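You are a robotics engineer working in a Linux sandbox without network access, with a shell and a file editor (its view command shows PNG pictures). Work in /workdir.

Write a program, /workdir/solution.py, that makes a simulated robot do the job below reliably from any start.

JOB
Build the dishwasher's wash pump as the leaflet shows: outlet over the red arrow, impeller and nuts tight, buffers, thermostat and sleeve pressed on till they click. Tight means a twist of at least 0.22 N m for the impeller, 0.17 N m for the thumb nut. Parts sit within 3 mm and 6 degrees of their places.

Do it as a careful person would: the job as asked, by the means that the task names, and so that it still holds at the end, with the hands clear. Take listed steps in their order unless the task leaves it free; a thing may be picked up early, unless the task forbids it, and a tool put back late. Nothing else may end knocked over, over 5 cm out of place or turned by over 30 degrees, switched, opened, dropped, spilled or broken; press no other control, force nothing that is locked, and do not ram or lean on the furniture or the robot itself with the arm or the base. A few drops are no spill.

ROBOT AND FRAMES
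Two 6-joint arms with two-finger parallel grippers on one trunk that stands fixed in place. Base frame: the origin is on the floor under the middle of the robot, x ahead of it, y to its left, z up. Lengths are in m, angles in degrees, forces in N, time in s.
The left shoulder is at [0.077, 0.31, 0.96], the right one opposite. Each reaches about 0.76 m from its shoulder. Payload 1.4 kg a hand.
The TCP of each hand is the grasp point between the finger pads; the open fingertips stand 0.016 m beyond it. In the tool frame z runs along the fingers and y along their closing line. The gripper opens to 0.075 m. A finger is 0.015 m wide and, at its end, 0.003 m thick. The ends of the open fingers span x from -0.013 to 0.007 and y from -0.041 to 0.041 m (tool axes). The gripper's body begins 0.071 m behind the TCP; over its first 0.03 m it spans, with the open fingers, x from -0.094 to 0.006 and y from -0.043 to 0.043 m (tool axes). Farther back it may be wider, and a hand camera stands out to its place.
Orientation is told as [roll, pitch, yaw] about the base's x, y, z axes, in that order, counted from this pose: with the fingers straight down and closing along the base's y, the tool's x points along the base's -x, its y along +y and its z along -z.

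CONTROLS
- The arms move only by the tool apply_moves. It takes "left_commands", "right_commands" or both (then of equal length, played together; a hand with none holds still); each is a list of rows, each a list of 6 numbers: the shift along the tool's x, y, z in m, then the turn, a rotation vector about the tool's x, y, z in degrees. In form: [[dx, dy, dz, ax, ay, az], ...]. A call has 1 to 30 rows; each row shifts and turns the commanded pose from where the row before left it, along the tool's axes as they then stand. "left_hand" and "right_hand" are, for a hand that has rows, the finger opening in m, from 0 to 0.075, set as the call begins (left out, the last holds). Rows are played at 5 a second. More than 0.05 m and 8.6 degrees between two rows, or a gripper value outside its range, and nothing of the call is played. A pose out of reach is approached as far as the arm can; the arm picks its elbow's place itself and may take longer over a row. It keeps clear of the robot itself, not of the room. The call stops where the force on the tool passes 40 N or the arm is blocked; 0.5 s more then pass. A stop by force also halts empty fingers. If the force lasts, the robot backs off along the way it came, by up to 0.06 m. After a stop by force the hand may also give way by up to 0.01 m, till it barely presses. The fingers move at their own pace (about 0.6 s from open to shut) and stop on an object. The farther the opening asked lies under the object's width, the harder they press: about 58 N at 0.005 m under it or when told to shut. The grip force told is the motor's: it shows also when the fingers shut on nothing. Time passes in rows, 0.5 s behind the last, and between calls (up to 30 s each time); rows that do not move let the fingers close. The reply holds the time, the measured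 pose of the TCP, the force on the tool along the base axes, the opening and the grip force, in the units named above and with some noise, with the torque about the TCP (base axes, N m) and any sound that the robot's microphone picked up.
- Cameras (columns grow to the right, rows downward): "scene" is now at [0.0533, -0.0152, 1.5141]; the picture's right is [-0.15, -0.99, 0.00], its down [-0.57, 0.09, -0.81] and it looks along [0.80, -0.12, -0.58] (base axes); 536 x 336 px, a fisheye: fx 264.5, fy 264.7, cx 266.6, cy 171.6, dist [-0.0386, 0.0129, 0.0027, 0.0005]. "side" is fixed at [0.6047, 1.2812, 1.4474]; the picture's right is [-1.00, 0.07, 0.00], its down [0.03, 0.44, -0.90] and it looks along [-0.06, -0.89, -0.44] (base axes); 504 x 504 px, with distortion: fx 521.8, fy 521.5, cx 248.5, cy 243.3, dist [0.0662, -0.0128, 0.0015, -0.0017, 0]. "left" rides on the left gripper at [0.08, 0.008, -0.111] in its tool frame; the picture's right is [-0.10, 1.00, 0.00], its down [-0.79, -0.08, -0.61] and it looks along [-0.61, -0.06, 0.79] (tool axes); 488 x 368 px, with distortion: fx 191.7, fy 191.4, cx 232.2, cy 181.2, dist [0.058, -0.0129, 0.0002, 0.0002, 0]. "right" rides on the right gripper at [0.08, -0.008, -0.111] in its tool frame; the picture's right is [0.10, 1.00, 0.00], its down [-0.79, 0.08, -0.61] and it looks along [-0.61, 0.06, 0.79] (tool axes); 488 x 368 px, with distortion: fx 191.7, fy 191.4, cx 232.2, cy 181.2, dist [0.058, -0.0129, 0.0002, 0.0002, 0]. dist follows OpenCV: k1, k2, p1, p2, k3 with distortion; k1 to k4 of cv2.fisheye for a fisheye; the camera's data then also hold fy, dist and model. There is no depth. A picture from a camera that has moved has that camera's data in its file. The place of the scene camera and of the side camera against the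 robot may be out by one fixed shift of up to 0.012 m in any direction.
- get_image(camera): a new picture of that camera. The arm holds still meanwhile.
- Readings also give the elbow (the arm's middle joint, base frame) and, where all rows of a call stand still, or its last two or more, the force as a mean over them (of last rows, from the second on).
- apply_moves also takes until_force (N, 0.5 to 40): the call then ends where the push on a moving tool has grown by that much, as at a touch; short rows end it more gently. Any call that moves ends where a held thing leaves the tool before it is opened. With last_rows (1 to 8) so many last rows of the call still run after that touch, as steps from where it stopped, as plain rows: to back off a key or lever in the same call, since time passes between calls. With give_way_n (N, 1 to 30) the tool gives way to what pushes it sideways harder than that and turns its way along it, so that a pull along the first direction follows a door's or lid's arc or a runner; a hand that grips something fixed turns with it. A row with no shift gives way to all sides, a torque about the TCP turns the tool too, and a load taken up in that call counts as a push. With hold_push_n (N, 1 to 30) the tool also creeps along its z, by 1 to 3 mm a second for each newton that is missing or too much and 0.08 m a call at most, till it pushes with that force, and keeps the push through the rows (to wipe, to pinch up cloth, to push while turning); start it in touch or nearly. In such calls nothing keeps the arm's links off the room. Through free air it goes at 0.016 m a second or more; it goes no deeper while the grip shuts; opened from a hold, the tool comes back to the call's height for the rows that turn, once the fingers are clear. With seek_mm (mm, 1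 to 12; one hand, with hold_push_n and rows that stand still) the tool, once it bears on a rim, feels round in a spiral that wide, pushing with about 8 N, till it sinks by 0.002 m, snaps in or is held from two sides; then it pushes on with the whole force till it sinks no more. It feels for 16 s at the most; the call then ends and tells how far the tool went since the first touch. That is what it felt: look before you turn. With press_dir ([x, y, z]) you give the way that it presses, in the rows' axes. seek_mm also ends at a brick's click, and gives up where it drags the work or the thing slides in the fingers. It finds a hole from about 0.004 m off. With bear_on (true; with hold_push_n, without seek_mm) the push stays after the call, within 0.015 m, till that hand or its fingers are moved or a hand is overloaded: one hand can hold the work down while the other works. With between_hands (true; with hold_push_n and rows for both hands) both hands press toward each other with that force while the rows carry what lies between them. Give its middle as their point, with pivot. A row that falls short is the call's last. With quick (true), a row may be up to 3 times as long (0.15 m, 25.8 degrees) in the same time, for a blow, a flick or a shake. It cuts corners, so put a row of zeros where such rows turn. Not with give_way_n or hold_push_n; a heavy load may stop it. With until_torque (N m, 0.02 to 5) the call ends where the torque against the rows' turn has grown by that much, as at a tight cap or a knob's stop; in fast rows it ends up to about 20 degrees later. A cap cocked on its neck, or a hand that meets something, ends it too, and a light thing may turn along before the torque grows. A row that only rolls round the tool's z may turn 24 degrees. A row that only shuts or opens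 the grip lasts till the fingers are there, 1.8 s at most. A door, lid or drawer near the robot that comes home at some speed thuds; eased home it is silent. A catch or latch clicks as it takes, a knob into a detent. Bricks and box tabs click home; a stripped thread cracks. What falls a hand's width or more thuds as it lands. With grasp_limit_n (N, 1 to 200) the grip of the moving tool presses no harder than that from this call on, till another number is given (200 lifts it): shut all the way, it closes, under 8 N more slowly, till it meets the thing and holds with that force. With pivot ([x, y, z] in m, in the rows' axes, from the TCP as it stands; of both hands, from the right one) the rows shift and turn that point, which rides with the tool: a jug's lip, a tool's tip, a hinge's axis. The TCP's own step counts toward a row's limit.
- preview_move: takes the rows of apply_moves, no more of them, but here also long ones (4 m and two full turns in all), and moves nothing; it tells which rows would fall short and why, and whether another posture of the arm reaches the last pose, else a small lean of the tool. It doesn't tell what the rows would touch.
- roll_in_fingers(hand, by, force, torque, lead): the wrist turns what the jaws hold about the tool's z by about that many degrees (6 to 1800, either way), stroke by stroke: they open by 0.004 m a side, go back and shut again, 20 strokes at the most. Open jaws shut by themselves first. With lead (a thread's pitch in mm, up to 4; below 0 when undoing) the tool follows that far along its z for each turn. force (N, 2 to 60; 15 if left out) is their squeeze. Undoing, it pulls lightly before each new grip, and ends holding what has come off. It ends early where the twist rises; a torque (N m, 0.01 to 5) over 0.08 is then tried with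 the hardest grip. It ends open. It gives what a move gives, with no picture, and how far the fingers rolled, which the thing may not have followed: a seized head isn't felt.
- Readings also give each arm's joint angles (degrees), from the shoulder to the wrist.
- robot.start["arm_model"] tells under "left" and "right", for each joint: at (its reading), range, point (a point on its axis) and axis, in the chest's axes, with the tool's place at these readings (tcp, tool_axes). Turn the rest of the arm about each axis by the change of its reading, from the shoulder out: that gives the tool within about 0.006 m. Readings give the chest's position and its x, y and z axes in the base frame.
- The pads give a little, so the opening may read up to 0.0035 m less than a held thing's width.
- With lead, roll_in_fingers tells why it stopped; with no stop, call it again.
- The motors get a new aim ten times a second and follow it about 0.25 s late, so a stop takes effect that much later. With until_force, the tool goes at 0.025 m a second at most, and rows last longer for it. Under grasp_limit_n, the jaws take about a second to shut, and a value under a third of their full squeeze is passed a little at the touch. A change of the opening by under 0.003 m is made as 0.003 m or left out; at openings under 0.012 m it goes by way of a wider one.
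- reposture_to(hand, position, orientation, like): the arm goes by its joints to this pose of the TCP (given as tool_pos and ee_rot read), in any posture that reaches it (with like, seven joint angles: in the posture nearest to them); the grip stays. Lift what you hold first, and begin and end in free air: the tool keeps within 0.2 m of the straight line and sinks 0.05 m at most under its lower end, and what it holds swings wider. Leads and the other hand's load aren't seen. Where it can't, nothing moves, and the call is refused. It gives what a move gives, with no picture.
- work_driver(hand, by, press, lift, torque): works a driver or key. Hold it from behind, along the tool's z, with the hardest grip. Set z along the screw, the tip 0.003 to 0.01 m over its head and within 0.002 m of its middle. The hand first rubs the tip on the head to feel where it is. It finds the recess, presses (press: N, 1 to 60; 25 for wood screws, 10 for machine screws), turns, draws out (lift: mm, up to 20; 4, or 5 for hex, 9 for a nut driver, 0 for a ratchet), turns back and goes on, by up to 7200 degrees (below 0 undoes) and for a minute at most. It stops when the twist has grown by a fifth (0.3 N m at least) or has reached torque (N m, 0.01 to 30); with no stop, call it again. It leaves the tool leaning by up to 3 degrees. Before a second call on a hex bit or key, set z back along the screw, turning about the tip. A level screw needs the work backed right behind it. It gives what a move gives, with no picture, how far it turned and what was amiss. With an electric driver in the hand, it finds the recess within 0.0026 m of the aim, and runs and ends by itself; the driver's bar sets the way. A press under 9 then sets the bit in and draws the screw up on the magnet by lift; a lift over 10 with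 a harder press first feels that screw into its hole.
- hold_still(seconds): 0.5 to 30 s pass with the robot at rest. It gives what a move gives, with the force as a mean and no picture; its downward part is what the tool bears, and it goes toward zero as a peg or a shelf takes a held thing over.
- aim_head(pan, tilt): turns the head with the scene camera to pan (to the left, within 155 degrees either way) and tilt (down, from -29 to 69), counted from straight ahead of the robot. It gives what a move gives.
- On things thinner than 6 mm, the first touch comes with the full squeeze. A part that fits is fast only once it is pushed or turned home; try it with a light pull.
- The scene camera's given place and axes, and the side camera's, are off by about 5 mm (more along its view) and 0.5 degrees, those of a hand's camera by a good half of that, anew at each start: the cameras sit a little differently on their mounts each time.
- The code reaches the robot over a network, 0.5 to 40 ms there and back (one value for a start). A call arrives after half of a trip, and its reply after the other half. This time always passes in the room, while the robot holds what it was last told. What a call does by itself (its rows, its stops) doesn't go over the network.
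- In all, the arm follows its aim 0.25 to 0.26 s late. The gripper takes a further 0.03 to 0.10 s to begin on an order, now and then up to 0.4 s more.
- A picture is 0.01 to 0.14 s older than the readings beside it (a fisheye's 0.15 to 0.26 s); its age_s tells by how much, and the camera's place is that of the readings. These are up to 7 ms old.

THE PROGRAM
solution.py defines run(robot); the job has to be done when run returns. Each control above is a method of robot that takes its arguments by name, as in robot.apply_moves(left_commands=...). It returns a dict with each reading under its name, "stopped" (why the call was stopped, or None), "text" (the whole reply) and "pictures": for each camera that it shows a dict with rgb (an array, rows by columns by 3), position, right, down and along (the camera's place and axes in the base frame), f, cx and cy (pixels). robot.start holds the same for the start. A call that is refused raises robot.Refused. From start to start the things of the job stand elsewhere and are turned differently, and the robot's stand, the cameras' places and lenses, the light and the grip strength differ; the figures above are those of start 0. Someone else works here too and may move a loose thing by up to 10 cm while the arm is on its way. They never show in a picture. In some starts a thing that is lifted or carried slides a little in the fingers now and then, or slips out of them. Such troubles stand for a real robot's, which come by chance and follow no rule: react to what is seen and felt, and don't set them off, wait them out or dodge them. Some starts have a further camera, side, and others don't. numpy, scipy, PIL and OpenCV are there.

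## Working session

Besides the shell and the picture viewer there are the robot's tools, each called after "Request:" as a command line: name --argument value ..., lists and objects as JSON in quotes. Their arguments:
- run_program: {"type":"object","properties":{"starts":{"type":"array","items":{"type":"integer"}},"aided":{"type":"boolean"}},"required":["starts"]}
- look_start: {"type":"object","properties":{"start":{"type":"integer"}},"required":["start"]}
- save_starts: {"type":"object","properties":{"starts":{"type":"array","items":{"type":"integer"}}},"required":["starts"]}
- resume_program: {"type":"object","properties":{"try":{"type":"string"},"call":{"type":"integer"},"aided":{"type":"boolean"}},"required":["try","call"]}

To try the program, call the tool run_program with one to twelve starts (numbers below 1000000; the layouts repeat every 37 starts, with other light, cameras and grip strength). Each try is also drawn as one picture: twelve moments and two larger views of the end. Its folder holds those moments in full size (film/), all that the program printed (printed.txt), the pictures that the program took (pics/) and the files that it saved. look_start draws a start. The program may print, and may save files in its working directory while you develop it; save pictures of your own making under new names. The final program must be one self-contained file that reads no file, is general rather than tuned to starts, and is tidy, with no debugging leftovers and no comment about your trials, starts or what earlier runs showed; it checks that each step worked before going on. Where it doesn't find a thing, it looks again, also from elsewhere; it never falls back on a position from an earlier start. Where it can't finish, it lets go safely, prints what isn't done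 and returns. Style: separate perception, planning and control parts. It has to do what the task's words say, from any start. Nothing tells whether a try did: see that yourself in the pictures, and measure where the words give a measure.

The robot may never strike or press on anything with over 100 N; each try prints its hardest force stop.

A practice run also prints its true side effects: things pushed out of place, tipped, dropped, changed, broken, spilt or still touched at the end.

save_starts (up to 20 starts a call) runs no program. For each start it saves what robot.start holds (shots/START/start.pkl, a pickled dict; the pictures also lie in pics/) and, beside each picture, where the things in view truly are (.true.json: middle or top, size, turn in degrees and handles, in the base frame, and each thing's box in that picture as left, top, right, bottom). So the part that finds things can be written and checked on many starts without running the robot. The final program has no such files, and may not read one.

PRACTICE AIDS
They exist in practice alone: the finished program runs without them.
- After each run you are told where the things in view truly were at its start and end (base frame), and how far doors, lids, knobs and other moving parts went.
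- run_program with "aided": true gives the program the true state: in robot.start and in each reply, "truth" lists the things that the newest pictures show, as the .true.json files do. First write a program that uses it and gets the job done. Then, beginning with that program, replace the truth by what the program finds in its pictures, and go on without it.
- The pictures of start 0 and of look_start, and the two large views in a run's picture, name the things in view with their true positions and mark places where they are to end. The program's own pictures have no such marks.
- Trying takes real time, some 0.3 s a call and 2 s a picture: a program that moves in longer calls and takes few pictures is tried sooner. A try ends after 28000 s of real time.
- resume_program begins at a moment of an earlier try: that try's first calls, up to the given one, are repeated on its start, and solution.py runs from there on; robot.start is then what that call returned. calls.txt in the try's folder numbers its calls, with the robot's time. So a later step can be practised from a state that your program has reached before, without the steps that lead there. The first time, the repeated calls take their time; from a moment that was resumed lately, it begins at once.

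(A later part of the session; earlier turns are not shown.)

```bash
cd /workdir && cat src/h_moves.py src/i_skills.py src/dev.py
```

```text
# =============================================================================================
# Skills: moving the hands and looking
# =============================================================================================

JOINT_SETS = [list(joints) for count in range(1, 7) for joints in itertools.combinations(range(6), count)]
# Places over a tray (x, y in the bench's frame, for the left side), distances and turns to look from.
SURVEY = [(-85, 320, 330, 0), (55, 290, 260, -10), (-110, 420, 240, 15), (-130, 260, 230, -10),
          (40, 440, 260, 10), (-150, 80, 260, 0), (-30, 300, 210, 30), (60, 120, 280, 0)]


class Mover:
    """Moves of the hands, and the looks that keep the estimate up to date."""

    def __init__(self, robot):
        self.world = World(robot.start)
        self.rig, self.planner = Rig(robot, self.world), Planner(self.world)

    def tool(self, side):
        return self.world.pose(self.world.hands[side])

    def held(self, side):
        return next((t for t in self.world.things if t.parent is self.world.hands[side]), None)

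    def look(self, side, *wanted, seek=False):
        """Takes a picture with a hand's camera; with `seek`, also looks for the lost parts."""
        finder = Finder(self.world, self.rig.picture(side))
        merits = finder.update([thing for thing in wanted if thing.parent is not None])
        if seek:
            finder.find([part for part in self.world.parts if part.parent is None])
        return merits

    def slide(self, side, tool, pace=1., free=True, opening=None):
        path = self.planner.straight(side, self.tool(side), tool, pace)
        self.rig.glide({side: path}, free, opening)

    def lift(self, side, height, pace=1.):
        """Straight up, as far toward this height as the arm reaches."""
        for share in (1, .75, .5, .25):
            goal = raised(self.tool(side), height * share)
            if self.world.joints_for(side, goal)[1] > -4:
                return self.slide(side, goal, pace)

    def go(self, side, tool, opening=None):
        """Travels to a pose; the other arm makes way if it has to."""
        path = self.planner.route(side, tool)
        if path is None:
            self.park(OTHER[side])
            path = self.planner.route(side, tool)
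        if path is None:
            raise Trouble('there is no free way for the %s arm' % side)
        self.rig.glide({side: path}, opening=opening)

    def go_both(self, tools, opening=None):
        """Both arms travel, at the same time if their ways keep apart."""
        paths = {side: self.planner.route(side, tool) for side, tool in tools.items()}
        if None not in paths.values() and self.planner.keep_apart(paths):
            return self.rig.glide(paths, opening=opening)
        for side in sorted(tools, key=lambda side: paths[side] is None):
            self.go(side, tools[side], opening)

    @staticmethod
    def parking(side):
        return pose((250, 520 * SIGN[side], 990), hand_axes(35 * DEG * SIGN[side], 15 * DEG))

    def park(self, side):
        path = self.planner.route(side, self.parking(side))
        if path is None:
            raise Trouble('the %s arm cannot make way' % side)
        self.rig.glide({side: path})

    def creep(self, side, point, twist, radius=0., free=True):
        """A small move of a point that rides with the hand, by the joints that make it most
        exactly. The turn about the vertical counts as it shows at the given radius."""
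        world, arm = self.world, self.rig.arms[side]
        base, true = world.arm_frame(side), arm.q + world.hands[side].bend(world.state, arm.q)
        slope = np.kron(np.eye(2), base[:3, :3]) @ jacobian(side, true, transform(inverse(base), point))
        weights = np.array([1, 1, .4, 14, 14, radius + 3])
        slope, wanted = slope * weights[:, None], twist * weights
        options = []
        for joints in JOINT_SETS:
            step = np.zeros(6)
            step[joints] = np.linalg.solve(slope[:, joints].T @ slope[:, joints] + 20 * np.eye(len(joints)),
                                           slope[:, joints].T @ wanted)
            turning_back = step * (arm.aim - arm.q) < 0
            scatter = np.where(turning_back, (.2, .1, .1, .07, .07, .07), .03) * (step != 0) * DEG
            options.append((norm(slope @ step - wanted) ** 2 + norm(norm(slope.T) * scatter) ** 2, step))
        step, before = min(options, key=lambda option: option[0])[1], arm.q
        self.rig.glide({side: [arm.q + step * share for share in ((.7, 1) if twist[2] < -2 else (1,))]}, free)
        note('creep', twist[:3], 'dq', step / DEG, 'miss', (arm.q - before - step) / DEG, (slope @ (arm.q - before) - wanted)[:3] / weights[:3])

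    def push(self, side, tool, force, point):
        """Aims at a pose and pushes beyond it with a force that acts at a point in the room."""
        arm = self.rig.arms[side]
        q = self.world.joints_for(side, tool)[0]
        lead = arm.lead_for(force, transform(forward(side, arm.q) @ inverse(self.tool(side)), point))
        aim = q + lead + np.clip(lead + q - arm.q, arm.trail[-1], arm.trail[1])
        self.rig.play({side: [(arm.aim + aim) / 2, aim, aim, aim]})

    def find_bench(self):
        """Takes the arms out of the head's view and finds the trays and the motor."""
        world, rig = self.world, self.rig
        for side in SIGN:
            Fitter(world, View(rig.robot.start['pictures'][side], world.cameras[side])).fit(
                [world.hands[side].fingers])
            rig.settle_aim(side)
        rig.glide({side: self.planner.straight(side, self.tool(side), pose((0, 80 * sign, 10)) @ self.parking(side))
                   for side, sign in SIGN.items()})
        for pan, tilt in ((0, 62), (0, 50), (25, 55), (-25, 55)):
            rig.take(rig.robot.aim_head(pan=pan, tilt=tilt))
            rig.take(rig.robot.hold_still(seconds=.5))
            view = rig.picture('scene')
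            if find_bench(world, view) and Finder(world, view).find_motor():
                return
        raise Trouble('the bench with the motor is not in sight')

    def survey(self, enough):
        """Looks over the bench from one place after another till `enough` says so."""
        world = self.world
        for x, y, distance, turn in SURVEY:
            tools = {side: self.planner.viewpoint(
                side, transform(world.pose(world.bench), (x, y * sign, 0)), distance, turn * sign * DEG)
                for side, sign in SIGN.items()}
            tools = {side: tool for side, tool in tools.items() if tool is not None}
            for group in [tools] if y > 200 else [{side: tool} for side, tool in tools.items()]:
                if group and not enough():
                    self.go_both(group, FULL_OPENING)
                    for side in group:
                        self.look(side, seek=True)
                    note('survey missing', [p.name for p in world.parts if p.parent is None])

    def inspect(self, side, thing, distance=230., turn=0.):
        """Takes a look at a thing from near by; its merit there."""
        middle = transform(self.world.pose(thing), thing.shape.middle)
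        tool = self.planner.viewpoint(side, middle, distance, turn)
        if tool is None:
            return 0
        self.go(side, tool)
        return self.look(side, thing).get(thing, 0)


# =============================================================================================
# Skills: taking, threading, pressing and screwing
# =============================================================================================

LEADING = {'housing': 41.}  # height on a part of the holes that are threaded, if not at its foot
SEARCH = [np.zeros(3)] * 2 + [polar(.45 + .08 * k, 2.4 * k) for k in range(12)]


class Fitter2(Mover):
    """What the hands do with the parts."""

    def pick(self, side, thing, grip):
        """Takes hold of a thing that rests somewhere. False if it turns out to lie elsewhere."""
        world, hold, planned = self.world, HOLDS[thing.name], self.world.pose(thing)

        def goal():
            return world.pose(thing) @ grip

        def in_place():
            merit = self.look(side, thing).get(thing, 0)
            moved = difference(world.pose(thing), planned) if thing.parent else np.full(6, np.inf)
            return merit > GONE and norm(moved[:3]) < 12 and norm(moved[3:]) < 15 * DEG

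        top = transform(planned, thing.shape.cloud)[:, 2].max()
        clear = np.clip(top + 5 - transform(goal(), PINCH)[2], 9, HOVER - 5)
        self.go(side, raised(goal(), HOVER), opening_for(thing.name, 6))
        if not in_place():
            return False
        self.slide(side, raised(goal(), clear))
        if not in_place():
            return False
        leeway = min(1., (FULL_OPENING - hold.width) / 6)
        for _ in range(4):
            twist = difference(raised(goal(), clear) @ pose(PINCH), self.tool(side) @ pose(PINCH))
            if norm(twist[:2]) < leeway:
                break
            self.creep(side, transform(self.tool(side), PINCH), twist * (1, 1, 0, 1, 1, 0))
            if leeway < 1:
                self.look(side, thing)
        drop = self.tool(side)[2, 3] - goal()[2, 3]
        self.slide(side, raised(self.tool(side), -drop), .5, free=False)
        for _ in range(3):
            twist = difference(goal() @ pose(PINCH), self.tool(side) @ pose(PINCH))
            note('at grip', thing.name, twist[:3], twist[3:] / DEG)
            if norm(twist[:3] * (.6, .6, 1)) < 1:
                break
            self.creep(side, transform(self.tool(side), PINCH), twist * (1, 1, 1, 0, 0, 0), free=False)
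        if twist[2] < -3:
            self.lift(side, HOVER)
            raise Trouble('the fingers came down on something')
        self.take_hold(side, thing)
        return True

    def take_hold(self, side, thing):
        """Shuts the fingers on a thing, which centres it between them."""
        world, hand, hold = self.world, self.world.hands[side], HOLDS[thing.name]
        width = self.rig.grip(side, 0, hold.squeeze)
        note('gripped', thing.name, width, self.rig.reply[side + '_finger_force'])
        if not max(hold.width - 7, 1) < width < hold.width + 3:
            self.rig.grip(side, opening_for(thing.name, 6))
            self.lift(side, HOVER)
            raise Trouble('the fingers did not close on the %s' % thing.name)
        hand.width = width
        world.attach(thing, hand)
        world.loosen(thing, np.r_[.4, 2, .2, np.array([2, .5, 2]) * DEG])
        axis = thing.local[:3, 2]
        level = rotation(np.cross(axis, axis * (1, 0, 1)))
        aside = hold.aside * np.sign(thing.local[1, 3])
        goal = pose(thing.local[:3, 3] * (1, 0, 1) + Y * aside, level @ thing.local[:3, :3])
        world.constrain(thing, hand, goal, [1, 3 if abs(axis[2]) > abs(axis[0]) else 5],
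                        np.array([.2 + .02 * hold.aside, (.5 + .05 * hold.aside) * DEG]))

    def check_hold(self, side, thing):
        if self.world.hands[side].opening < self.world.hands[side].width - 2:
            thing.parent = None
            raise Trouble('the %s slipped out of the fingers' % thing.name)

    def let_go(self, side, thing, seat, deviation):
        """Opens the fingers and leaves the thing on its seat."""
        world = self.world
        self.rig.grip(side, min(world.hands[side].opening + 9, FULL_OPENING))
        world.attach(thing, seat.base)
        world.loosen(thing, spread(.6, 4, 3, 1))
        world.constrain(thing, seat.base, seat.local, [2, 3, 4], deviation[2:5])

    def offset(self, thing, seat, height=0.):
        """The twist that would bring a held thing to this height over its seat, and where."""
        lead = pose(Z * LEADING.get(thing.name, 0))
        here = self.world.pose(thing) @ lead
        twist = difference(raised(self.world.pose(seat.base) @ seat.local, height) @ lead, here)
        twist[5] *= bool(thing.shape.folds)
        return twist, here[:3, 3]

    def height(self, thing, seat):
        return -self.offset(thing, seat)[0][2]

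    def tool_over(self, thing, seat, height):
        """The pose of the hand that holds a thing at this height over its seat."""
        return raised(self.world.pose(seat.base) @ seat.local, height) @ inverse(thing.local)

    def bring(self, side, thing, seat):
        """Carries a held thing over its seat, with the other hand's camera placed to watch.
        Returns the cameras that see it there."""
        heights = [seat.gates[0] + 3, 0, seat.gates[0] + HOVER]
        tools = [self.tool_over(thing, seat, height) for height in heights]
        turn = self.world.pose(seat.base) @ seat.local
        tools += [turn @ turned(Z * share * seat.twist) @ inverse(thing.local) for share in (.5, 1)]
        lookout = self.planner.lookout(OTHER[side], thing, tools)
        goals = {side: self.tool_over(thing, seat, seat.gates[0] + 20)}
        if lookout is None or rows_between(lookout, self.tool(OTHER[side])) > .01:
            goals[OTHER[side]] = self.parking(OTHER[side]) if lookout is None else lookout
        self.go_both(goals)
        self.check_hold(side, thing)
        cameras = [side] + [OTHER[side]] * (lookout is not None)
        for camera in cameras:
            self.look(camera, thing, self.world.motor)
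        return cameras

    def align(self, side, thing, seat, cameras, bias=0 * X, leeway=.3):
        """Brings a held thing exactly over its seat, at the height that it has."""
        radius = 56. * bool(thing.shape.folds)
        for round_ in range(4):
            for camera in cameras[::-1] if round_ == 0 else cameras[:1]:
                self.look(camera, thing)
            moved = 0
            for _ in range(4):
                twist, point = self.offset(thing, seat)
                twist[:3] = twist[:3] * (1, 1, 0) + bias
                miss = np.hypot(norm(twist[:2]), radius * twist[5])
                note('align', miss, twist[:2], twist[3:] / DEG, 'h', self.height(thing, seat), 'doubt', self.world.doubt(thing, seat.base))
                if miss < leeway:
                    break
                self.creep(side, point, twist, radius)
                moved += miss
            if moved < 2.5 * leeway:
                return

    def lower(self, side, thing, seat, height, free=False):
        """Moves a held thing down toward a height over its seat, in steps so short that the soft
        arm presses only lightly on what stops it. True if it got there."""
        while self.height(thing, seat) > height + 1.5:
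            goal = height if free else max(height, self.height(thing, seat) - 16)
            self.slide(side, self.tool_over(thing, seat, goal), .5, free)
            note('lowered', goal, self.offset(thing, seat)[0][:3], self.rig.reply[side + '_ft_force'])
            if goal == height or self.height(thing, seat) > goal + 5:
                break
        return self.height(thing, seat) < height + 2.5

    def thread(self, side, thing, seat, gate, cameras, depth=4.5, first=True):
        """Gets a held thing onto or into what begins at this height over its seat."""
        for bias in SEARCH:
            self.lower(side, thing, seat, gate + 3, first)
            self.align(side, thing, seat, cameras, bias)
            twist, point = self.offset(thing, seat, gate - depth)
            self.creep(side, point, twist * (0, 0, 1, 0, 0, 0), free=False)
            self.check_hold(side, thing)
            note('threaded?', gate, self.height(thing, seat) - gate, self.offset(thing, seat)[0][:2], self.rig.reply[side + '_ft_force'])
            if self.height(thing, seat) < gate - depth / 2:
                return
            self.slide(side, raised(self.tool(side), 8), .5)
            self.world.loosen(thing, spread(.2, .2, .4, .2))
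        raise Trouble('the %s does not go on' % thing.name)

    def press(self, side, thing, seat, most):
        """Pushes a held thing down harder and harder till it clicks. True if it did."""
        clicks = self.rig.clicks
        for force in np.arange(4, most + 1, 4.):
            height = max(self.height(thing, seat) - 3, -3)
            self.push(side, self.tool_over(thing, seat, height), -Z * force, self.world.place(thing))
            note('press', force, self.rig.force(side), self.offset(thing, seat)[0][:3], self.offset(thing, seat)[0][3:] / DEG)
            if self.rig.clicks > clicks:
                break
        self.push(side, self.tool_over(thing, seat, self.height(thing, seat)), -Z, self.world.place(thing))
        note('eased', self.rig.force(side), self.offset(thing, seat)[0][:3])
        return self.rig.clicks > clicks

    def drag(self, side, place):
        """Slides the held motor over the mat to a place, pulling as hard as that takes, and
        upward as well to ease its friction."""
        world, start = self.world, self.tool(side)
        way = (place - world.place(world.motor)) * (1, 1, 0)
        along, pull = way / norm(way), 7.
        for _ in range(40):
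            done = (self.tool(side) - start)[:3, 3] @ along
            if done > norm(way) - 4 or pull > 17:
                break
            ahead = min(done + 10, norm(way))
            self.push(side, pose(along * ahead) @ start, (along + .7 * Z) * pull, transform(self.tool(side), PINCH))
            gained = (self.tool(side) - start)[:3, 3] @ along - done
            pull += np.clip(.2 * (ahead - done - gained), -2, 1.5)
            note('drag', done, pull, self.rig.force(side), difference(self.tool(side), start)[:3], difference(self.tool(side), start)[3:] / DEG)
        done = (self.tool(side) - start)[:3, 3] @ along
        self.push(side, pose(along * done) @ start, 0 * X, self.tool(side)[:3, 3])


import pickle,time,os,traceback
np.set_printoptions(precision=2,suppress=True,linewidth=220)
DEV={'robot':None,'notes':None}
class Rec:
    def __init__(s,robot):
        s.robot=robot;s.start=robot.start;s.Refused=robot.Refused;s.f=open('log.pkl','wb');s.n=0;s.t=time.time();s.clock=robot.start.get('clock',0)
        pickle.dump(('start',{},robot.start),s.f);DEV.update(robot=s,notes=open('notes.txt','w'),looks=open('looks.pkl','wb'))
    def __getattr__(s,name):
        def call(**kw):
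            r=getattr(s.robot,name)(**kw);s.n+=1;pickle.dump((name,kw,r),s.f);s.f.flush();s.clock=r.get('clock',s.clock)
            for k,v in r.items():
                if 'sound' in k or 'heard' in k or 'micro' in k or 'leaves' in k or 'slip' in k: note('SOUND',k,v)
            return r
        return call
def fmt(x):
    if isinstance(x,(float,np.floating)): return f'{x:.2f}'
    if isinstance(x,dict): return '{'+' '.join(f'{getattr(k,"name",k)}:{fmt(v)}' for k,v in x.items())+'}'
    return str(x)
def note(*a):
    if DEV['notes']: DEV['notes'].write(f"{DEV['robot'].n:4d} {DEV['robot'].clock:6.1f} "+' '.join(map(fmt,a))+'\n');DEV['notes'].flush()
def all_nodes(w): return [w.bench,*w.hands.values(),*w.cameras.values(),*w.things,w.floor]
def dump_world(w,kind=np.float64):
    N=all_nodes(w);ix=lambda n:None if n is None else N.index(n)
    return dict(state=w.state.copy(),cov=w.covariance.astype(kind),nodes=[(ix(n.parent),n.local,n.misses) if isinstance(n,Node) else (n.q,n.sense,n.opening) for n in N[:-1]])
def load_world(w,d):
    N=all_nodes(w);w.state=d['state'].copy();w.covariance=d['cov'].astype(float);w.known={}
    for n,x in zip(N,d['nodes']):
        if isinstance(n,Node): n.parent,n.local,n.misses=None if x[0] is None else N[x[0]],x[1],x[2]
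        else: n.q,n.sense,n.opening=x
_update=Finder.update
def _logged(self,wanted=()):
    if not DEV['notes']: return _update(self,wanted)
    w=self.world;a=dump_world(w,np.float32);m=_update(self,wanted);b=dump_world(w);b['cov']=None
    pickle.dump((DEV['robot'].n,self.view.camera.name,[w.things.index(t) for t in wanted],a,b),DEV['looks']);DEV['looks'].flush()
    note('look',self.view.camera.name,{t:m.get(t,-1.) for t in wanted});return m
Finder.update=_logged
```

```bash
cd /workdir && cat xc.py x6.py todo.json lib.py fake.py; sed -n 150,158p src/b_models.py
```

```text
STEPS=[('buffer','motor',(*PINS[0],8.3),(12.4,),'click'),('buffer','motor',(*PINS[1],8.3),(12.4,),'click'),('capacitor','motor',(*CUP,8.3),(21.7,),''),
('slinger','motor',(0,0,52),(51,),''),('seal plate','motor',(0,0,62),(66,),''),('seal seat','motor',(0,0,66.5),(36.5,),''),('spring seal','motor',(0,0,78.5),(24.5,),''),
('impeller','motor',(0,0,92),(11,),'screw'),('gasket','seal plate',(0,0,4.5),(45,),'drop'),('heater tube','seal plate',(0,0,4.5),(45,9.5),''),('guide ring','heater tube',(0,0,22.5),(14.5,),''),
('housing','motor',(0,0,70.5),(44,16.7),'')]+[('nut','motor',(*p,118),(10,),'screw') for p in STUDS]+[('thermostat','housing',(*SOCKET,53.1),(9,),'click'),('sleeve','housing',(0,0,47.5),(26.5,),'click'),('clamp ring','sleeve',(0,0,4),(36,),'')]
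def nearer(f):
    w=f.world;B=w.pose(w.bench);want=transform(inverse(B),(390,0,740));want=np.clip(want,(-115,-40,0),(0,40,0));place=transform(B,want)
    note('motor at',w.place(w.motor),'want',place)
    if norm((place-w.place(w.motor))[:2])<25: return
    seat=Seat(w.bench,pose(want,w.motor.local[:3,:3]));plan=f.planner.transfer(w.motor,w.pose(w.motor),seat)
    if not f.pick(plan.side,w.motor,plan.grip): raise Trouble('motor')
    f.drag(plan.side,place);f.let_go(plan.side,w.motor,seat,spread(0,.05,.02,0));w.loosen(w.motor,spread(2,0,0,3));f.lift(plan.side,60);f.look(plan.side,w.motor)
    note('motor now',w.place(w.motor),bearing(w.pose(w.motor)[:,0])/DEG)
def fetch(f,name,seat):
    w=f.world
    for k in range(6):
        loose=lambda:[p for p in w.parts if p.name==name and p.parent is w.bench]
        f.survey(loose)
        if not loose(): raise Trouble('no '+name)
        th=min(loose(),key=lambda p:norm(w.place(p)-(330,-200,740)));plan=f.planner.transfer(th,w.pose(th),seat) or f.planner.detour(th,seat)
        if not plan: raise Trouble('no plan '+name)
        T=w.pose(plan.seat.base)@plan.seat.local@plan.grip;note('plan',name,plan.side,plan.score,plan.seat.base.name,'lean',tilt_of(-T)/DEG,'heading',bearing(T[:3,1])/DEG-90)
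        try:
            if not f.pick(plan.side,th,plan.grip): continue
        except Trouble as e: note('TROUBLE',e);continue
        f.lift(plan.side,30);f.look(plan.side,th);note('in hand',difference(th.local,inverse(plan.grip))[:3],difference(th.local,inverse(plan.grip))[3:]/DEG)
        try: f.check_hold(plan.side,th)
        except Trouble as e: note('TROUBLE',e);continue
        if plan.seat.base is not w.bench: return plan,th
        f.go(plan.side,f.tool_over(th,plan.seat,15));f.look(plan.side,th);f.lower(plan.side,th,plan.seat,-1.5);f.let_go(plan.side,th,plan.seat,spread(0,.2,.3,0));f.lift(plan.side,HOVER);f.look(plan.side,th)
    raise Trouble('fetch')
def screw_test(f,side,th,seat,cams):
    w=f.world;rig=f.rig;arm=rig.arms[side];axis=lambda:w.pose(seat.base)@seat.local;total=0;hand=w.hands[side]
    obs=Obstacles(w,[th]);grip=inverse(th.local)
    def tool(a,h): return raised(axis(),h)@turned(Z*a)@grip
    def ok(a): return f.planner.pose_score(side,th.name,grip,raised(axis(),1)@turned(Z*a),obs,5,4) is not None and f.planner.arms_gap(side,w.joints_for(side,tool(a,0))[0])>10
    lo=hi=0
    while lo>-170*DEG and ok(lo-10*DEG): lo-=10*DEG
    while hi-lo<170*DEG and ok(hi+10*DEG): hi+=10*DEG
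    note('range',lo/DEG,hi/DEG);a=0;tight=0
    for stroke in range(16):
        while a>lo+.01:
            a1=max(a-30*DEG,lo);h=f.height(th,seat);path=[w.joints_for(side,tool(x,h-1))[0] for x in np.linspace(a,a1,5)[1:]]
            aims,_=arm.aims_along(path);lead=arm.lead_for(-Z*2.5,transform(forward(side,arm.q),PINCH));aims=[x+lead for x in aims];rig.play({side:aims+aims[-1:]*2});total+=a-a1;a=a1
            d=difference(tool(a,0),f.tool(side));tq=rig.reply[side+'_torque'][2]
            note('turn',total/DEG,'h',f.height(th,seat),'yawlag',d[5]/DEG,'tq',rig.reply[side+'_torque'],'F',rig.force(side),'lag',(arm.aim-arm.q)/DEG,'w',hand.opening)
            tight=tight+1 if tq>.3 else 0
            if tight>=2: break
        for c in cams: f.look(c,th)
        note('stroke',stroke,'h',f.height(th,seat),f.offset(th,seat)[0][:2])
        if tight>=2 or stroke==15 or total>2200*DEG: break
        h=f.height(th,seat);f.push(side,tool(a,h),0*Z,w.place(th));rig.grip(side,hand.opening+10);w.attach(th,seat.base);w.loosen(th,spread(.3,1,1,0));f.look(side,th);h=f.height(th,seat);note('free h',h,f.offset(th,seat)[0][3:]/DEG)
        rig.glide({side:[w.joints_for(side,tool(a+(hi-a)*x,h))[0] for x in stations((hi-a)/ROW_TURN)]});a=hi
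        th.local=th.local@turned(Z*(a-bearing((inverse(seat.local)@th.local)[:,0])));w.known={};f.take_hold(side,th)
import json
def seek(f,side,force,width,th=None,seat=None):
    rig=f.rig;down=f.tool(side)[:3,:3].T@-Z;t0=rig.reply['clock'];kw=dict(seek_mm=width) if width else {}
    r=rig.take(rig.robot.apply_moves(**{side+'_commands':[[0.]*6]*(2 if width else 15)},hold_push_n=force,press_dir=down.tolist(),**kw))
    note('SEEK',force,width,'t',r['clock']-t0,{k:v for k,v in r.items() if not k.startswith(('left','right','chest','head','text','clock','pictures'))},rig.force(side),f.offset(th,seat)[0][:3],f.offset(th,seat)[0][3:]/DEG)
    rig.settle_aim(side);note('after settle',rig.force(side),f.offset(th,seat)[0][:3])
def step(f,k):
    w=f.world;name,base,p,gates,kind=STEPS[k];base=[t for t in w.things if t.name==base][0]
    if base is not w.motor and (base.parent is None or base.parent is w.bench): raise Trouble('no base')
    seat=Seat(base,pose(p),gates,-90*DEG*(kind=='screw'),10*(kind=='drop'));plan,th=fetch(f,name,seat);side,seat=plan.side,plan.seat
    cams=f.bring(side,th,seat);note('cams',cams)
    if kind=='drop':
        f.lower(side,th,seat,gates[0]+3,True);f.align(side,th,seat,cams,leeway=1);f.lower(side,th,seat,13);f.align(side,th,seat,cams);f.lower(side,th,seat,9.5)
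    elif kind=='screw':
        f.lower(side,th,seat,gates[0]+3,True);f.align(side,th,seat,cams,leeway=.4)
        for d in (3,2,2,2,2):
            f.creep(side,w.place(th),np.r_[0,0,-d,0,0,0],free=False);note('down',f.height(th,seat),f.rig.reply[side+'_ft_force'])
        for c in cams: f.look(c,th)
        screw_test(f,side,th,seat,cams)
    elif name in ('seal plate','heater tube','guide ring','housing','clamp ring'):
        for g in gates:
            if name in('heater tube','housing') and g==gates[0]: f.lower(side,th,seat,g+3,True);f.align(side,th,seat,cams,leeway=.8)
            else: f.thread(side,th,seat,g,cams,first=g==gates[0])
        ok=f.lower(side,th,seat,-3);note('down',ok,f.height(th,seat))
    else:
        f.lower(side,th,seat,gates[0]+4,True);f.align(side,th,seat,cams,leeway=.6)
        seek(f,side,8,4,th,seat)
        for c in cams: f.look(c,th)
        if kind=='click': note('CLICK',f.press(side,th,seat,28))
        else: ok=f.lower(side,th,seat,-3);note('down',ok,f.height(th,seat))
    for c in cams: f.look(c,th)
    note('SEATED',name,-f.offset(th,seat)[0][:3],f.offset(th,seat)[0][3:]/DEG)
    f.let_go(side,th,seat,spread(0,2.5,1.5,0));f.lift(side,25)
    for c in cams: f.look(c,th)
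    f.lift(side,35);f.look(side,th)
    note('RESULT',name,-f.offset(th,seat)[0][:3],f.offset(th,seat)[0][3:]/DEG,'z',w.relative(th,w.motor)[2,3])
def showpose(f,side,th,az,el,rng,far=1):
    w=f.world;o=OTHER[side];hand=w.hands[side];best=(-9,None);d=far*max(72,2.3*np.hypot(min(th.shape.radius,50),th.shape.height/2))
    front=transform(inverse(th.local),(100,0,0) if th.name!='thermostat' else (0,0,100));a=bearing(front)+az*DEG;eye=th.shape.middle+d*polar(np.cos(el*DEG),a,np.sin(el*DEG));cam=w.cameras[o].local
    for k in range(2500):
        T=pose((rng.uniform(300,460),rng.uniform(-70,70),rng.uniform(930,1080)),hand_axes(rng.uniform(-90,10)*DEG*SIGN[side],rng.uniform(10,110)*DEG)@rotation(Z*rng.uniform(-110,110)*DEG))
        q,m=w.joints_for(side,T)
        if m<8: continue
        E=transform(T@th.local,eye);M=transform(T@th.local,th.shape.middle);z=(M-E)/d;x=np.cross(z,rng.normal(size=3));x/=norm(x)
        V=pose(E,np.c_[x,np.cross(z,x),z]@rotation(X*rng.uniform(-20,0)*DEG))@inverse(cam);q2,m2=w.joints_for(o,V)
        if m2<8 or V[2,3]<920: continue
        g=gap_between(arm_balls(side,q,hand.opening),np.r_[arm_balls(o,q2,75),TRUNK]);g2=gap_between(arm_balls(o,q2,75)[12:],TRUNK)
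        if g<17 or g2<15 or cloud_gap(transform(T@th.local,th.shape.cloud),V,gripper_pieces(75))<15: continue
        sc=-norm(q-hand.q)-norm(q2-w.hands[o].q)
        if sc>best[0]: best=sc,(T,V)
    return best[1]
def tour(f,name):
    w=f.world;rng=np.random.default_rng(0);f.survey(lambda:[p for p in w.parts if p.name==name and p.parent is w.bench])
    th=min([p for p in w.parts if p.name==name and p.parent is w.bench],key=lambda p:abs(w.place(p)[1]));seat=Seat(w.bench,th.local);plan=f.planner.transfer(th,w.pose(th),seat);side=plan.side;o=OTHER[side]
    if not f.pick(side,th,plan.grip): raise Trouble('pick')
    seat=Seat(w.bench,w.relative(th,w.bench))
    if name in('slinger','sleeve','buffer'):
        for n in (2,4,6,10,20,HOLDS[name].squeeze):
            f.rig.grip(side,opening_for(name,4));wd=f.rig.grip(side,0,n);f.rig.picture(side);note('SQUEEZE',name,n,wd,f.rig.reply[side+'_finger_force'])
    f.lift(side,60);f.look(side,th)
    for az,el in ((0,-8),(180,-45),(150,15)) if name!='thermostat' else ((0,-8),(30,-40)):
        r=showpose(f,side,th,az,el,rng) or showpose(f,side,th,az,el,rng,1.35) or showpose(f,side,th,180-az,el,rng,1.35)
        if not r: note('no pose',az,el);continue
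        back=r[1]@pose(-Z*50)
        if f.planner.margin(o,[back])<2: back=r[1]
        f.go_both({side:r[0],o:back},None);f.slide(o,r[1]);f.look(side,th);f.look(o,th);note('SHOW',name,az,el);f.slide(o,back)
    f.go_both({side:f.tool_over(th,seat,25),o:f.parking(o)});f.look(side,th);f.lower(side,th,seat,-1.);f.let_go(side,th,seat,spread(0,.2,.3,0));f.lift(side,HOVER)
def run(robot):
    robot=Rec(robot);f=Fitter2(robot);w=f.world;s=int(os.getcwd().split('start')[-1])
    todo=json.load(open('/workdir/todo.json')).get(str(s),list(range(18)));HOLDS['slinger']=Hold(15.4,3,3)
    try:
        f.find_bench();f.survey(lambda:all(p.parent for p in w.parts))
        if not isinstance(todo[0],str): nearer(f)
        for k in todo:
            note('STEP',k,time.time()-robot.t)
            try: tour(f,k) if isinstance(k,str) else step(f,k)
            except Trouble as e:
                note('TROUBLE',e)
                for side in SIGN:
                    th=f.held(side)
                    if th:
                        f.lift(side,50);sp=next(f.planner.free_places(th,(350,300*SIGN[side],0)));seat=Seat(w.bench,inverse(w.pose(w.bench))@pose(sp));seat=f.planner.placing(side,th.name,inverse(th.local),seat,Obstacles(w))[1] or seat
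                        f.go(side,f.tool_over(th,seat,15));f.lower(side,th,seat,-1.5);f.let_go(side,th,seat,spread(0,.2,.3,0));f.lift(side,HOVER)
    except Exception: note(traceback.format_exc())
    note('END',time.time()-robot.t)
{"999":["housing","thermostat"],"4":["slinger","spring seal","seal seat","impeller","guide ring","heater tube"],"21":["buffer","nut","sleeve","clamp ring","capacitor","thermostat","housing"],"3":[0,1,2],"15":[3,4,5,6],"7":[4,9,11,15,16,17,12]}
import glob,pickle,json,sys,time
for _f in sorted(glob.glob('/workdir/src/[a-y]_*.py'))+['/workdir/src/dev.py']: exec(compile(open(_f).read(),_f,'exec'))
np.set_printoptions(precision=2,suppress=True,linewidth=200)
from geo import start,truth,save,tile,loadpic
def overlay(world,view,things,box=None,f=3,gamma=.7,flip=True,dots=True):
    im=(255*(view.rgb/255)**gamma).astype(np.uint8);W,H=view.size
    F=Fitter(world,view);S=F.sample(things);px=np.concatenate([l[0] for l in F.linearise(S,world.state)]) if S else np.zeros((0,2))
    if flip: im=im[::-1,::-1];px=np.array([W-1,H-1])-px
    if box is None: box=(0,0,W,H)
    x0,y0,x1,y1=box;im=cv2.resize(np.ascontiguousarray(im[y0:y1,x0:x1]),None,fx=f,fy=f,interpolation=cv2.INTER_CUBIC)
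    if dots:
        for u in (px-[x0,y0]+.5)*f-.5: cv2.circle(im,(int(u[0]*16),int(u[1]*16)),int(5*f+2),(255,0,255),-1,cv2.LINE_AA,4)
    return im
def readlog(d):
    f=open(f'/workdir/runs/{d}/log.pkl','rb');L=[]
    while True:
        try: L.append(pickle.load(f))
        except EOFError: return L
def plot(series,name='v/a.png',n=3,size=(520,360)):
    ims=[];C=[(200,0,0),(0,140,0),(0,0,220),(200,120,0),(160,0,160),(0,150,150),(90,90,90)]*3
    for title,sets in series:
        im=np.full((size[1],size[0],3),255,np.uint8);A=np.concatenate([np.c_[x,y] for x,y in sets]);lo,hi=A.min(0),A.max(0)+1e-9
        f=lambda p:((p-lo)/(hi-lo)*(size[0]-40,-(size[1]-50))+(20,size[1]-20)).astype(int)
        z=f(np.zeros(2));cv2.line(im,(0,int(z[1])),(size[0],int(z[1])),(200,200,200));cv2.line(im,(int(z[0]),0),(int(z[0]),size[1]),(200,200,200))
        for (x,y),c in zip(sets,C):
            for p in f(np.c_[x,y]): cv2.circle(im,tuple(map(int,p)),2,c,-1)
        cv2.putText(im,f'{title} x[{lo[0]:.2f},{hi[0]:.2f}] y[{lo[1]:.2f},{hi[1]:.2f}]',(4,16),0,.5,(0,0,0));ims.append(im)
    save(name,tile(ims,n))
NAMES={'wash motor':'motor','slinger ring':'slinger','housing gasket':'gasket','pump housing':'housing','motor capacitor':'capacitor','thumb nut':'nut','inlet sleeve':'sleeve','rubber buffer':'buffer'}
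def truth_poses(s):
    out=[]
    for t in truth(s%37):
        n=NAMES.get(t['name'],t['name']);c=np.array(t['centre'])*1000;R=rotation(Z*(t['yaw']+90)*DEG)
        if n=='seal plate': c-=R@[10,0,0]
        if n=='housing': c-=R@[10,-7.5,0]
        out.append((n,c,t))
    return out
class Replay:
    def __init__(s,L): s.L=L;s.start=L[0][2]
def replay(d):
    L=readlog(d);w=World(L[0][2]);rig=Rig(Replay(L),w)
    def pics():
        for name,kw,r in L[1:]:
            if name!='get_image': rig.take(r);continue
            rig.robot.get_image=lambda camera:r
            yield kw['camera'],rig.picture(kw['camera'])
    return w,rig,pics()
def crop(w,v,th,size=200,dots=True,things=None,margin=1.5,gamma=.7):
    c=transform(w.relative(th,v.camera),th.shape.middle);u=v.project(c)
    r=int(np.clip(np.hypot(th.shape.radius,th.shape.height/2)*margin*v.focal[0]/max(c[2],30),12,170));W,H=v.size
    x,y=int(W-1-u[0]),int(H-1-u[1]);x=int(np.clip(x,r,W-r));y=int(np.clip(y,r,H-r));f=size/(2*r)
    im=(255*(v.rgb/255)**gamma).astype(np.uint8)[::-1,::-1];im=cv2.resize(np.ascontiguousarray(im[y-r:y+r,x-r:x+r]),(size,size),interpolation=cv2.INTER_CUBIC)
    F=Fitter(w,v);S=F.sample(things or [th])
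    if dots and S:
        for k,l in enumerate(F.linearise(S,w.state)):
            for p in (np.array([W-1,H-1])-l[0]-[x-r,y-r]+.5)*f-.5: cv2.circle(im,(int(p[0]*16),int(p[1]*16)),14,(255,0,255) if S[k].thing is th else (0,255,255),-1,cv2.LINE_AA,4)
    return im
def lags(d):
    L=readlog(d);cmd={h:reported_tool(L[0][2],h) for h in SIGN}
    for n,(name,kw,r) in enumerate(L[1:],1):
        if name=='reposture_to': cmd[kw['hand']]=pose(np.array(kw['position'])*1000,Rotation.from_euler('xyz',kw['orientation'],degrees=True).as_matrix()@FINGERS_DOWN)
        if name!='apply_moves': continue
        for h in SIGN:
            if h+'_commands' in kw:
                for row in kw[h+'_commands']: cmd[h]=cmd[h]@pose(np.array(row[:3])*1000,rotation(np.array(row[3:])*DEG))
                yield n,h,cmd[h],r
def looks(d):
    L=readlog(d);f=open(f'/workdir/runs/{d}/looks.pkl','rb');w=World(start(int(d.split('start')[1])%37) if 'pictures' not in L[0][2] or len(L[0][2]['pictures'])<3 else L[0][2])
    while True:
        try: n,cam,wanted,a,b=pickle.load(f)
        except EOFError: return
        b['cov']=a['cov'];yield n,w,(lambda:View(L[n][2]['pictures'][cam],w.cameras[cam])),[w.things[k] for k in wanted],a,b
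def show(items,size=260,n=6,name='v/a.png',raw=False,margin=1.5):
    ims=[]
    for d,ns in items:
        for k,w,v,wanted,a,b in looks(d):
            if k in ns and wanted:
                load_world(w,b);v=v();th=wanted[0]
                if th.parent is None: load_world(w,a)
                if raw: ims.append(crop(w,v,th,size,False,margin=margin))
                ims.append(crop(w,v,th,size,things=w.found(),margin=margin));cv2.putText(ims[-1],f'{d[9:]}:{k}{v.camera.name[0]}',(3,14),0,.5,(255,255,0))
    save(name,tile(ims,n))
def upright(w,v,th,size=300,margin=1.35,dots=True,gamma=.6,things=None):
    # virtual pinhole looking at the part, its axis up
    C=w.relative(th,v.camera);m=transform(C,th.shape.middle);z=m/norm(m);up=C[:3,2]-z*(C[:3,2]@z);up/=norm(up);x=np.cross(z,up);R=np.c_[x,-up,z]
    half=np.hypot(th.shape.radius,th.shape.height/2)*margin/norm(m);g=(np.arange(size)+.5)/size*2-1
    rays=np.stack(np.meshgrid(g*half,g*half,1.),-1)[:,:,0]@R.T*100
    im=(255*(np.clip(v.read(v.rgb,v.project(rays),cv2.INTER_CUBIC),0,255)/255)**gamma).astype(np.uint8)
    if dots:
        for S in Fitter(w,v).sample(things or [th]):
            p=transform(w.relative(S.thing,v.camera),S.points)@R
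            for u in (p[:,:2]/p[:,2:]/half+1)/2*size-.5: cv2.circle(im,(int(u[0]*16),int(u[1]*16)),14,(255,0,255) if S.thing is th else (0,255,255),-1,cv2.LINE_AA,4)
    cv2.putText(im,f'{size/2/half/norm(m):.1f}px/mm',(3,size-5),0,.4,(255,255,0))
    return im
def ups(items,size=300,n=4,name='v/a.png',raw=True,dots=True,margin=1.3,gamma=.6):
    ims=[]
    for d,ns in items:
        for k,w,v,wanted,a,b in looks(d):
            if k in ns and wanted:
                load_world(w,b);v=v();th=wanted[0]
                if th.parent is None: load_world(w,a)
                for o in [False]*raw+[True]*dots: ims.append(upright(w,v,th,size,margin,o,gamma,w.found()))
                cv2.putText(ims[-1],f'{d[9:]}:{k}{v.camera.name[0]}',(3,14),0,.5,(255,255,0))
    save(name,tile(ims,n))
def spot(w,v,base,p,half=14,size=240,dots=False,gamma=.6):
    th=Node.__new__(Node);th.name='x';th.parent=base;th.local=pose(np.subtract(p,(0,0,half/2)));th.slots=w.floor.slots;th.shape=Shape([Tube(0,half*.86,0,half)])
    return upright(w,v,th,size,1,dots,gamma,w.found())
def spots(items,p,half=14,size=240,n=6,dots=False,name='v/a.png'):
    ims=[]
    for d,ns in items:
        for k,w,v,wanted,a,b in looks(d):
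            if k in ns:
                load_world(w,b);v=v()
                for o in {False,dots}: ims.append(spot(w,v,w.motor,p,half,size,o))
                cv2.putText(ims[-1],f'{d[9:]}:{k}{v.camera.name[0]}',(3,14),0,.5,(255,255,0))
    if name: save(name,tile(ims,n))
    return ims
# kinematic stand-in: no pictures, no contacts
from lib import *
import lib,pl1
class Fake:
    class Refused(Exception): pass
    def __init__(s):
        s.start=start(0);s.q={h:reported_joints(s.start,h) for h in SIGN};s.cmd={h:forward(h,s.q[h]) for h in SIGN};s.o={h:75 for h in SIGN};s.t=0;s.want=20;s.pics=0
    def reply(s):
        r={'stopped':None,'text':'','clock':s.t}
        for h,g in SIGN.items():
            T=forward(h,s.q[h]);q=s.q[h]/DEG
            r.update({h+'_tool_pos':T[:3,3]/1000,h+'_ee_rot':Rotation.from_matrix(T[:3,:3]@FINGERS_DOWN).as_euler('xyz',degrees=True),h+'_joint angles':[-g*q[0],q[1],0,q[2]+90,q[3]+90,g*q[4]+90,g*q[5]],h+'_grip_width':s.o[h]/1000,h+'_finger_force':0,h+'_ft_force':[0,0,0],h+'_torque':[0,0,.4]})
        return r
    def apply_moves(s,**k):
        n=0
        for h in SIGN:
            for row in k.get(h+'_commands',[]):
                s.cmd[h]=s.cmd[h]@pose(np.array(row[:3])*1000,rotation(np.array(row[3:])*DEG));a=solve_joints(h,s.cmd[h])[0];s.q[h]=np.clip(s.q[h],a-FRICTION,a+FRICTION);n=len(k[h+'_commands'])
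            if h+'_hand' in k: s.o[h]=k[h+'_hand']*1000 or s.want
        s.t+=n*.2+.5;return s.reply()
    def get_image(s,**k): return {"pictures":s.start["pictures"]}
    def reposture_to(s,hand,**k): s.cmd[hand]=forward(hand,s.q[hand]);return s.reply()
    def hold_still(s,**k): return s.reply()
def setup(G,m,sh):
    R=Fake();M=G['Mover'];th=G['Fitter2'].take_hold if 'Fitter2' in G else G['Builder'].take_hold
    def find_bench(self):
        v=pl1.virtual(m,sh);w=self.world;load_world(w,dump_world(v));w.covariance*=1e-4;w.covariance+=np.eye(len(w.state))*1e-10
        for h in SIGN: R.q[h]=w.hands[h].q;R.cmd[h]=forward(h,R.q[h]);self.rig.arms[h].aim=R.q[h]
        self.rig.take(R.reply())
    def look(self,side,*wanted,seek=False): R.pics+=1;return {t:.7 for t in wanted}
    def take(self,side,thing): R.want=HOLDS[thing.name].width;return th(self,side,thing)
    M.find_bench=find_bench;M.look=look;(G.get('Fitter2') or G['Builder']).take_hold=take
    return R
if __name__=='__main__':
    exec(open(sys.argv[1]).read(),lib.__dict__);R=setup(lib.__dict__,eval(sys.argv[2]),(0,0));os.chdir('/workdir/tmp/start999');lib.run(R);print(R.t,R.pics)
        slab_outline(BASE_HALF, 0, BASE_TOP, 4)
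        + [Line(ARROW[k - 1], ARROW[k]) for k in range(3)], folds=1),
    'buffer': Shape([Tube(4.2, 11, 0, 1, 'B'), Tube(4.2, 11.7, 1, 5.5, 'TBS'), Tube(0, 11, 5.5, 12.7),
                     Tube(0, 11.2, 12.7, 16.5, 'TS'), Tube(0, 10, 16.5, 19.6, 'TS')]),
    'capacitor': Shape([Tube(0, 14, 0, 51.8, 'TBS'), Tube(0, 14, 31.8, 44, 'TB'),
                        Tube(0, 11.9, 51, 51.9, 'T'), Tube(0, 5, 52, 60)]),
    'slinger': Shape([Tube(4.5, 12, 0, 3, 'TB'), Tube(4.5, 7.5, 3, 9, 'TtS')]),
    'seal plate': Shape(
        [Tube(5.1, 46.1, 0, 4.6, 'TtB'), Tube(37, 40, 4.5, 13.1, 'TtB'), Tube(38, 39, 13.1, 14),
```

View /workdir/start0/pics/000_scene.png

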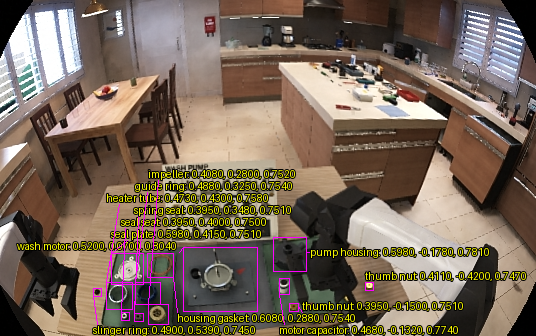

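```bash
cd /workdir && ls runs | tail -30; ls v | head -50; cat pl1.py; cat src/xlib.py | head -5; tail -60 runs/011_start15/notes.txt | cut -c1-220
```

```text
003_start1
004_start1
005_start1
006_start1
007_start2
007_start3
008_start11
008_start15
008_start20
008_start22
008_start29
008_start31
008_start33
008_start8
009_start15
009_start2
009_start29
009_start3
010_start15
010_start2
010_start29
010_start3
011_start15
011_start21
011_start3
011_start4
011_start7
a.png
a0.png
a1.png
b.png
d0.png
d1.png
left.png
right.png
from lib import *
def virtual(m,shift):
    w=World(start(0));
    for s in SIGN: w.joints_moved(s,solve_joints(s,pose((250,600*SIGN[s],1000),hand_axes(40*DEG*SIGN[s],15*DEG)))[0],np.zeros(6),75)
    w.put(w.bench,None,pose((*m,740)),np.zeros(6))
    for t in w.trays: w.put(t,w.bench,pose(TRAYS[t.name]),np.zeros(6))
    w.put(w.motor,w.bench,pose((*shift,0)),np.zeros(6))
    N={'buffer':[(-50,-310),(-125,-390)],'capacitor':[(-52,-202)],'slinger':[(-125,380)],'seal plate':[(68,345)],'seal seat':[(-125,330)],'spring seal':[(-125,278)],'impeller':[(-112,210)],'gasket':[(88,218)],'heater tube':[(-47,360)],'guide ring':[(-32,255)],'housing':[(68,-240.5)],'nut':[(-125,-220),(-125,-270),(-96,-485)],'sleeve':[(98,-378)],'thermostat':[(-22,-254)],'clamp ring':[(18,-375)]}
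    for t in w.parts:
        w.put(t,w.bench,pose((*N[t.name].pop(),4))@(resting_ways(t.name)[0][2 if t.name=='thermostat' else 0]),np.zeros(6))
    return w
S=[('buffer',(*PINS[0],8.3),(12.4,),0),('buffer',(*PINS[1],8.3),(12.4,),0),('capacitor',(*CUP,8.3),(22,),0),('slinger',(0,0,52),(51,),0),('seal plate',(0,0,62),(66,),0),('seal seat',(0,0,66.5),(36,),0),('spring seal',(0,0,78.5),(25,),0),('impeller',(0,0,92),(11,),-90),('gasket',(0,0,76.5),(30,),0),('heater tube',(0,0,66.5),(40,),0),('guide ring',(0,0,94.5),(15,),0),('housing',(0,0,70.5),(45,),0)]+[('nut',(*p,118),(10,),-90) for p in STUDS]+[('thermostat',(*SOCKET,123.6),(9,),0),('sleeve',(0,0,118),(27,),0),('clamp ring',(0,0,122),(36,),0)]
if __name__=='__main__':
  for m,sh in eval(sys.argv[1]):
    w=virtual(m,sh);P=Planner(w);out=[];t0=time.time()
    for n,p,g,tw in S:
        t=[t for t in w.parts if t.name==n and t.parent is w.bench][0];seat=Seat(w.motor,pose(p),g,tw*DEG)
        pl=P.transfer(t,w.pose(t),seat);txt=n[:6]+':'
        if not pl:
            d=P.detour(t,seat)
            if d:
                w.put(t,w.bench,d.seat.local,np.zeros(6));pl=P.transfer(t,w.pose(t),seat);txt+=f'via({d.side[0]},{w.place(t)[0]:.0f},{w.place(t)[1]:.0f})'
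        if pl:
            T=w.pose(w.motor)@pl.seat.local@pl.grip;txt+=f'{pl.side[0]} s{pl.score:.0f} l{np.arccos(-T[2,2])/DEG:.0f} h{bearing(T[:3,1])/DEG-90:.0f}'
        else: txt+='NONE'
        out.append(txt);w.put(t,w.motor,pose(p),np.zeros(6))
    print(m,sh,round(time.time()-t0),' | '.join(out),flush=True)
import numpy as np, time, pickle, cv2
from scipy.spatial.transform import Rotation as Rot
np.set_printoptions(precision=4,suppress=True,linewidth=200)
R0=np.diag([-1.,1,-1])
def R_of(rpy): return Rot.from_euler('xyz',rpy,degrees=True).as_matrix()@R0
 124  138.9 creep [-0.68  0.48  0.  ] dq [ 0.    0.    0.    0.18 -0.26 -0.97] miss [ 0.02  0.07 -0.03 -0.08 -0.04 -0.11] [ 0.41 -0.04 -0.56]
 125  138.9 look left {seal seat:0.20}
 125  138.9 align 0.23 [-0.22  0.06] [1.8  0.05 0.  ] h 35.43 doubt 0.33
 126  158.8 SEEK 8 4 t 19.90 {stopped:None the left tool went since the first touch:[0.0, 0.0002, -0.0001]} [-2.47  1.71  8.48] [-0.7   0.68 -2.02] [3.09 1.18 0.  ]
 127  159.6 after settle [-2.5  1.   2.1] [-0.4   0.93 -3.07]
 128  159.6 look left {seal seat:0.20}
 129  159.6 look right {seal seat:-1.00}
 130  161.3 lowered -3 [-0.23  0.81 -2.73] [-5.8, 4.1, 1.1]
 130  161.3 down False 2.73
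 131  161.3 look left {seal seat:0.17}
 132  161.3 look right {seal seat:-1.00}
 132  161.3 SEATED seal seat [ 0.65 -0.2   2.93] [0.47 0.29 0.  ]
 135  164.1 look left {seal seat:0.58}
 136  164.1 look right {seal seat:0.49}
 138  165.8 look left {seal seat:0.59}
 138  165.8 RESULT seal seat [ 0.97 -0.21  0.21] [0.58 0.1  0.  ] z 66.71
 138  165.8 STEP 6 387.37
 138  165.8 plan spring seal left 20.21 motor lean 21.99 heading -35.75
 140  169.3 look left {spring seal:0.82}
 142  170.8 look left {spring seal:0.82}
 143  172.1 at grip spring seal [ 0.88 -0.07  0.14] [-0.07  0.15 -0.03]
 144  174.0 gripped spring seal 20.90 16.10
 146  175.1 refit spring seal 0.75 0.84
 146  175.1 look left {spring seal:0.84}
 146  175.1 in hand [-3.86 -0.19 -0.77] [0.24 0.8  0.04]
 148  178.7 refit spring seal 0.12 0.57
 148  178.7 look left {spring seal:0.57 motor:0.52}
 149  178.7 look right {spring seal:0.29 motor:0.57}
 149  178.7 cams ['left', 'right']
 150  180.6 lowered 28.50 [  0.15  -0.92 -28.68] [-5.7, 3.8, -1.1]
 151  180.6 look right {spring seal:0.26}
 152  180.6 look left {spring seal:0.59}
 152  180.6 align 1.30 [ 0.23 -1.28] [ 0.14 -0.51  0.  ] h 28.80 doubt 0.45
 153  181.9 creep [ 0.23 -1.28  0.  ] dq [ 0.    0.    0.   -0.2   0.    1.02] miss [-0.   -0.03 -0.01  0.19 -0.02 -0.14] [-0.53  0.53  0.31]
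 153  181.9 align 0.75 [ 0.54 -0.52] [ 0.43 -0.64 -0.  ] h 29.11 doubt 0.47
 154  182.7 creep [ 0.54 -0.52  0.  ] dq [ 0.    0.    0.   -0.16  0.    0.04] miss [-0.03  0.4  -0.61  0.26  0.   -0.03] [ 0.47 -0.71 -0.47]
 154  182.7 align 0.84 [-0.45  0.71] [ 0.51 -0.55 -0.  ] h 28.61 doubt 0.51
 155  183.6 creep [-0.45  0.71  0.  ] dq [ 0.    0.    0.    0.17  0.   -0.34] miss [ 0.02 -0.12  0.28 -0.21  0.21  0.08] [ 0.51  0.66 -0.31]
 155  183.6 align 0.77 [-0.45 -0.62] [ 0.24 -0.47 -0.  ] h 28.28 doubt 0.66
 156  184.3 creep [-0.45 -0.62  0.  ] dq [0.   0.   0.   0.   0.   0.93] miss [-0.08 -0.04  0.27 -0.09 -0.02 -0.01] [-1.06 -0.15 -0.99]
 157  184.3 look left {spring seal:0.54}
 157  184.3 align 0.72 [ 0.71 -0.08] [ 0.49 -0.74 -0.  ] h 27.18 doubt 0.43
 158  185.5 creep [ 0.71 -0.08  0.  ] dq [ 0.    0.11 -0.19  0.    0.   -0.52] miss [-0.05 -0.09  0.15 -0.01  0.11 -0.09] [-0.36  0.29  0.  ]
 158  185.5 align 0.46 [ 0.4  -0.23] [ 0.28 -0.55 -0.  ] h 27.18 doubt 0.44
 159  189.3 SEEK 8 4 t 3.80 {stopped:stopped in row 2 (left hand): it sank and bears again, or is held from two sides; the commanded pose is now the measured one the left tool went since the first touch:[0.0035, -0.0022,
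 160  190.0 after settle [-1.4  2.5  0.3] [ -4.45   2.95 -16.08]
 161  190.0 look left {spring seal:0.22}
 162  190.0 look right {spring seal:-1.00}
 163  191.7 lowered 0.51 [ -3.64   3.82 -16.35] [0.4, 0.2, 4.2]
 163  191.7 down False 16.35
 164  191.7 look left {spring seal:0.25}
 165  191.7 look right {spring seal:-1.00}
 165  191.7 SEATED spring seal [ 4.22 -3.45 16.49] [ 1.49  1.54 -0.  ]
 168  194.3 refit spring seal 0.19 0.42
 168  194.3 look left {spring seal:0.42}
 169  194.3 look right {spring seal:0.36}
 171  196.0 refit spring seal 0.42 0.68
 171  196.0 look left {spring seal:0.68}
 171  196.0 RESULT spring seal [ -0.73   0.82 -14.14] [2.61 3.15 0.  ] z 64.36
 171  196.0 END 454.39
```

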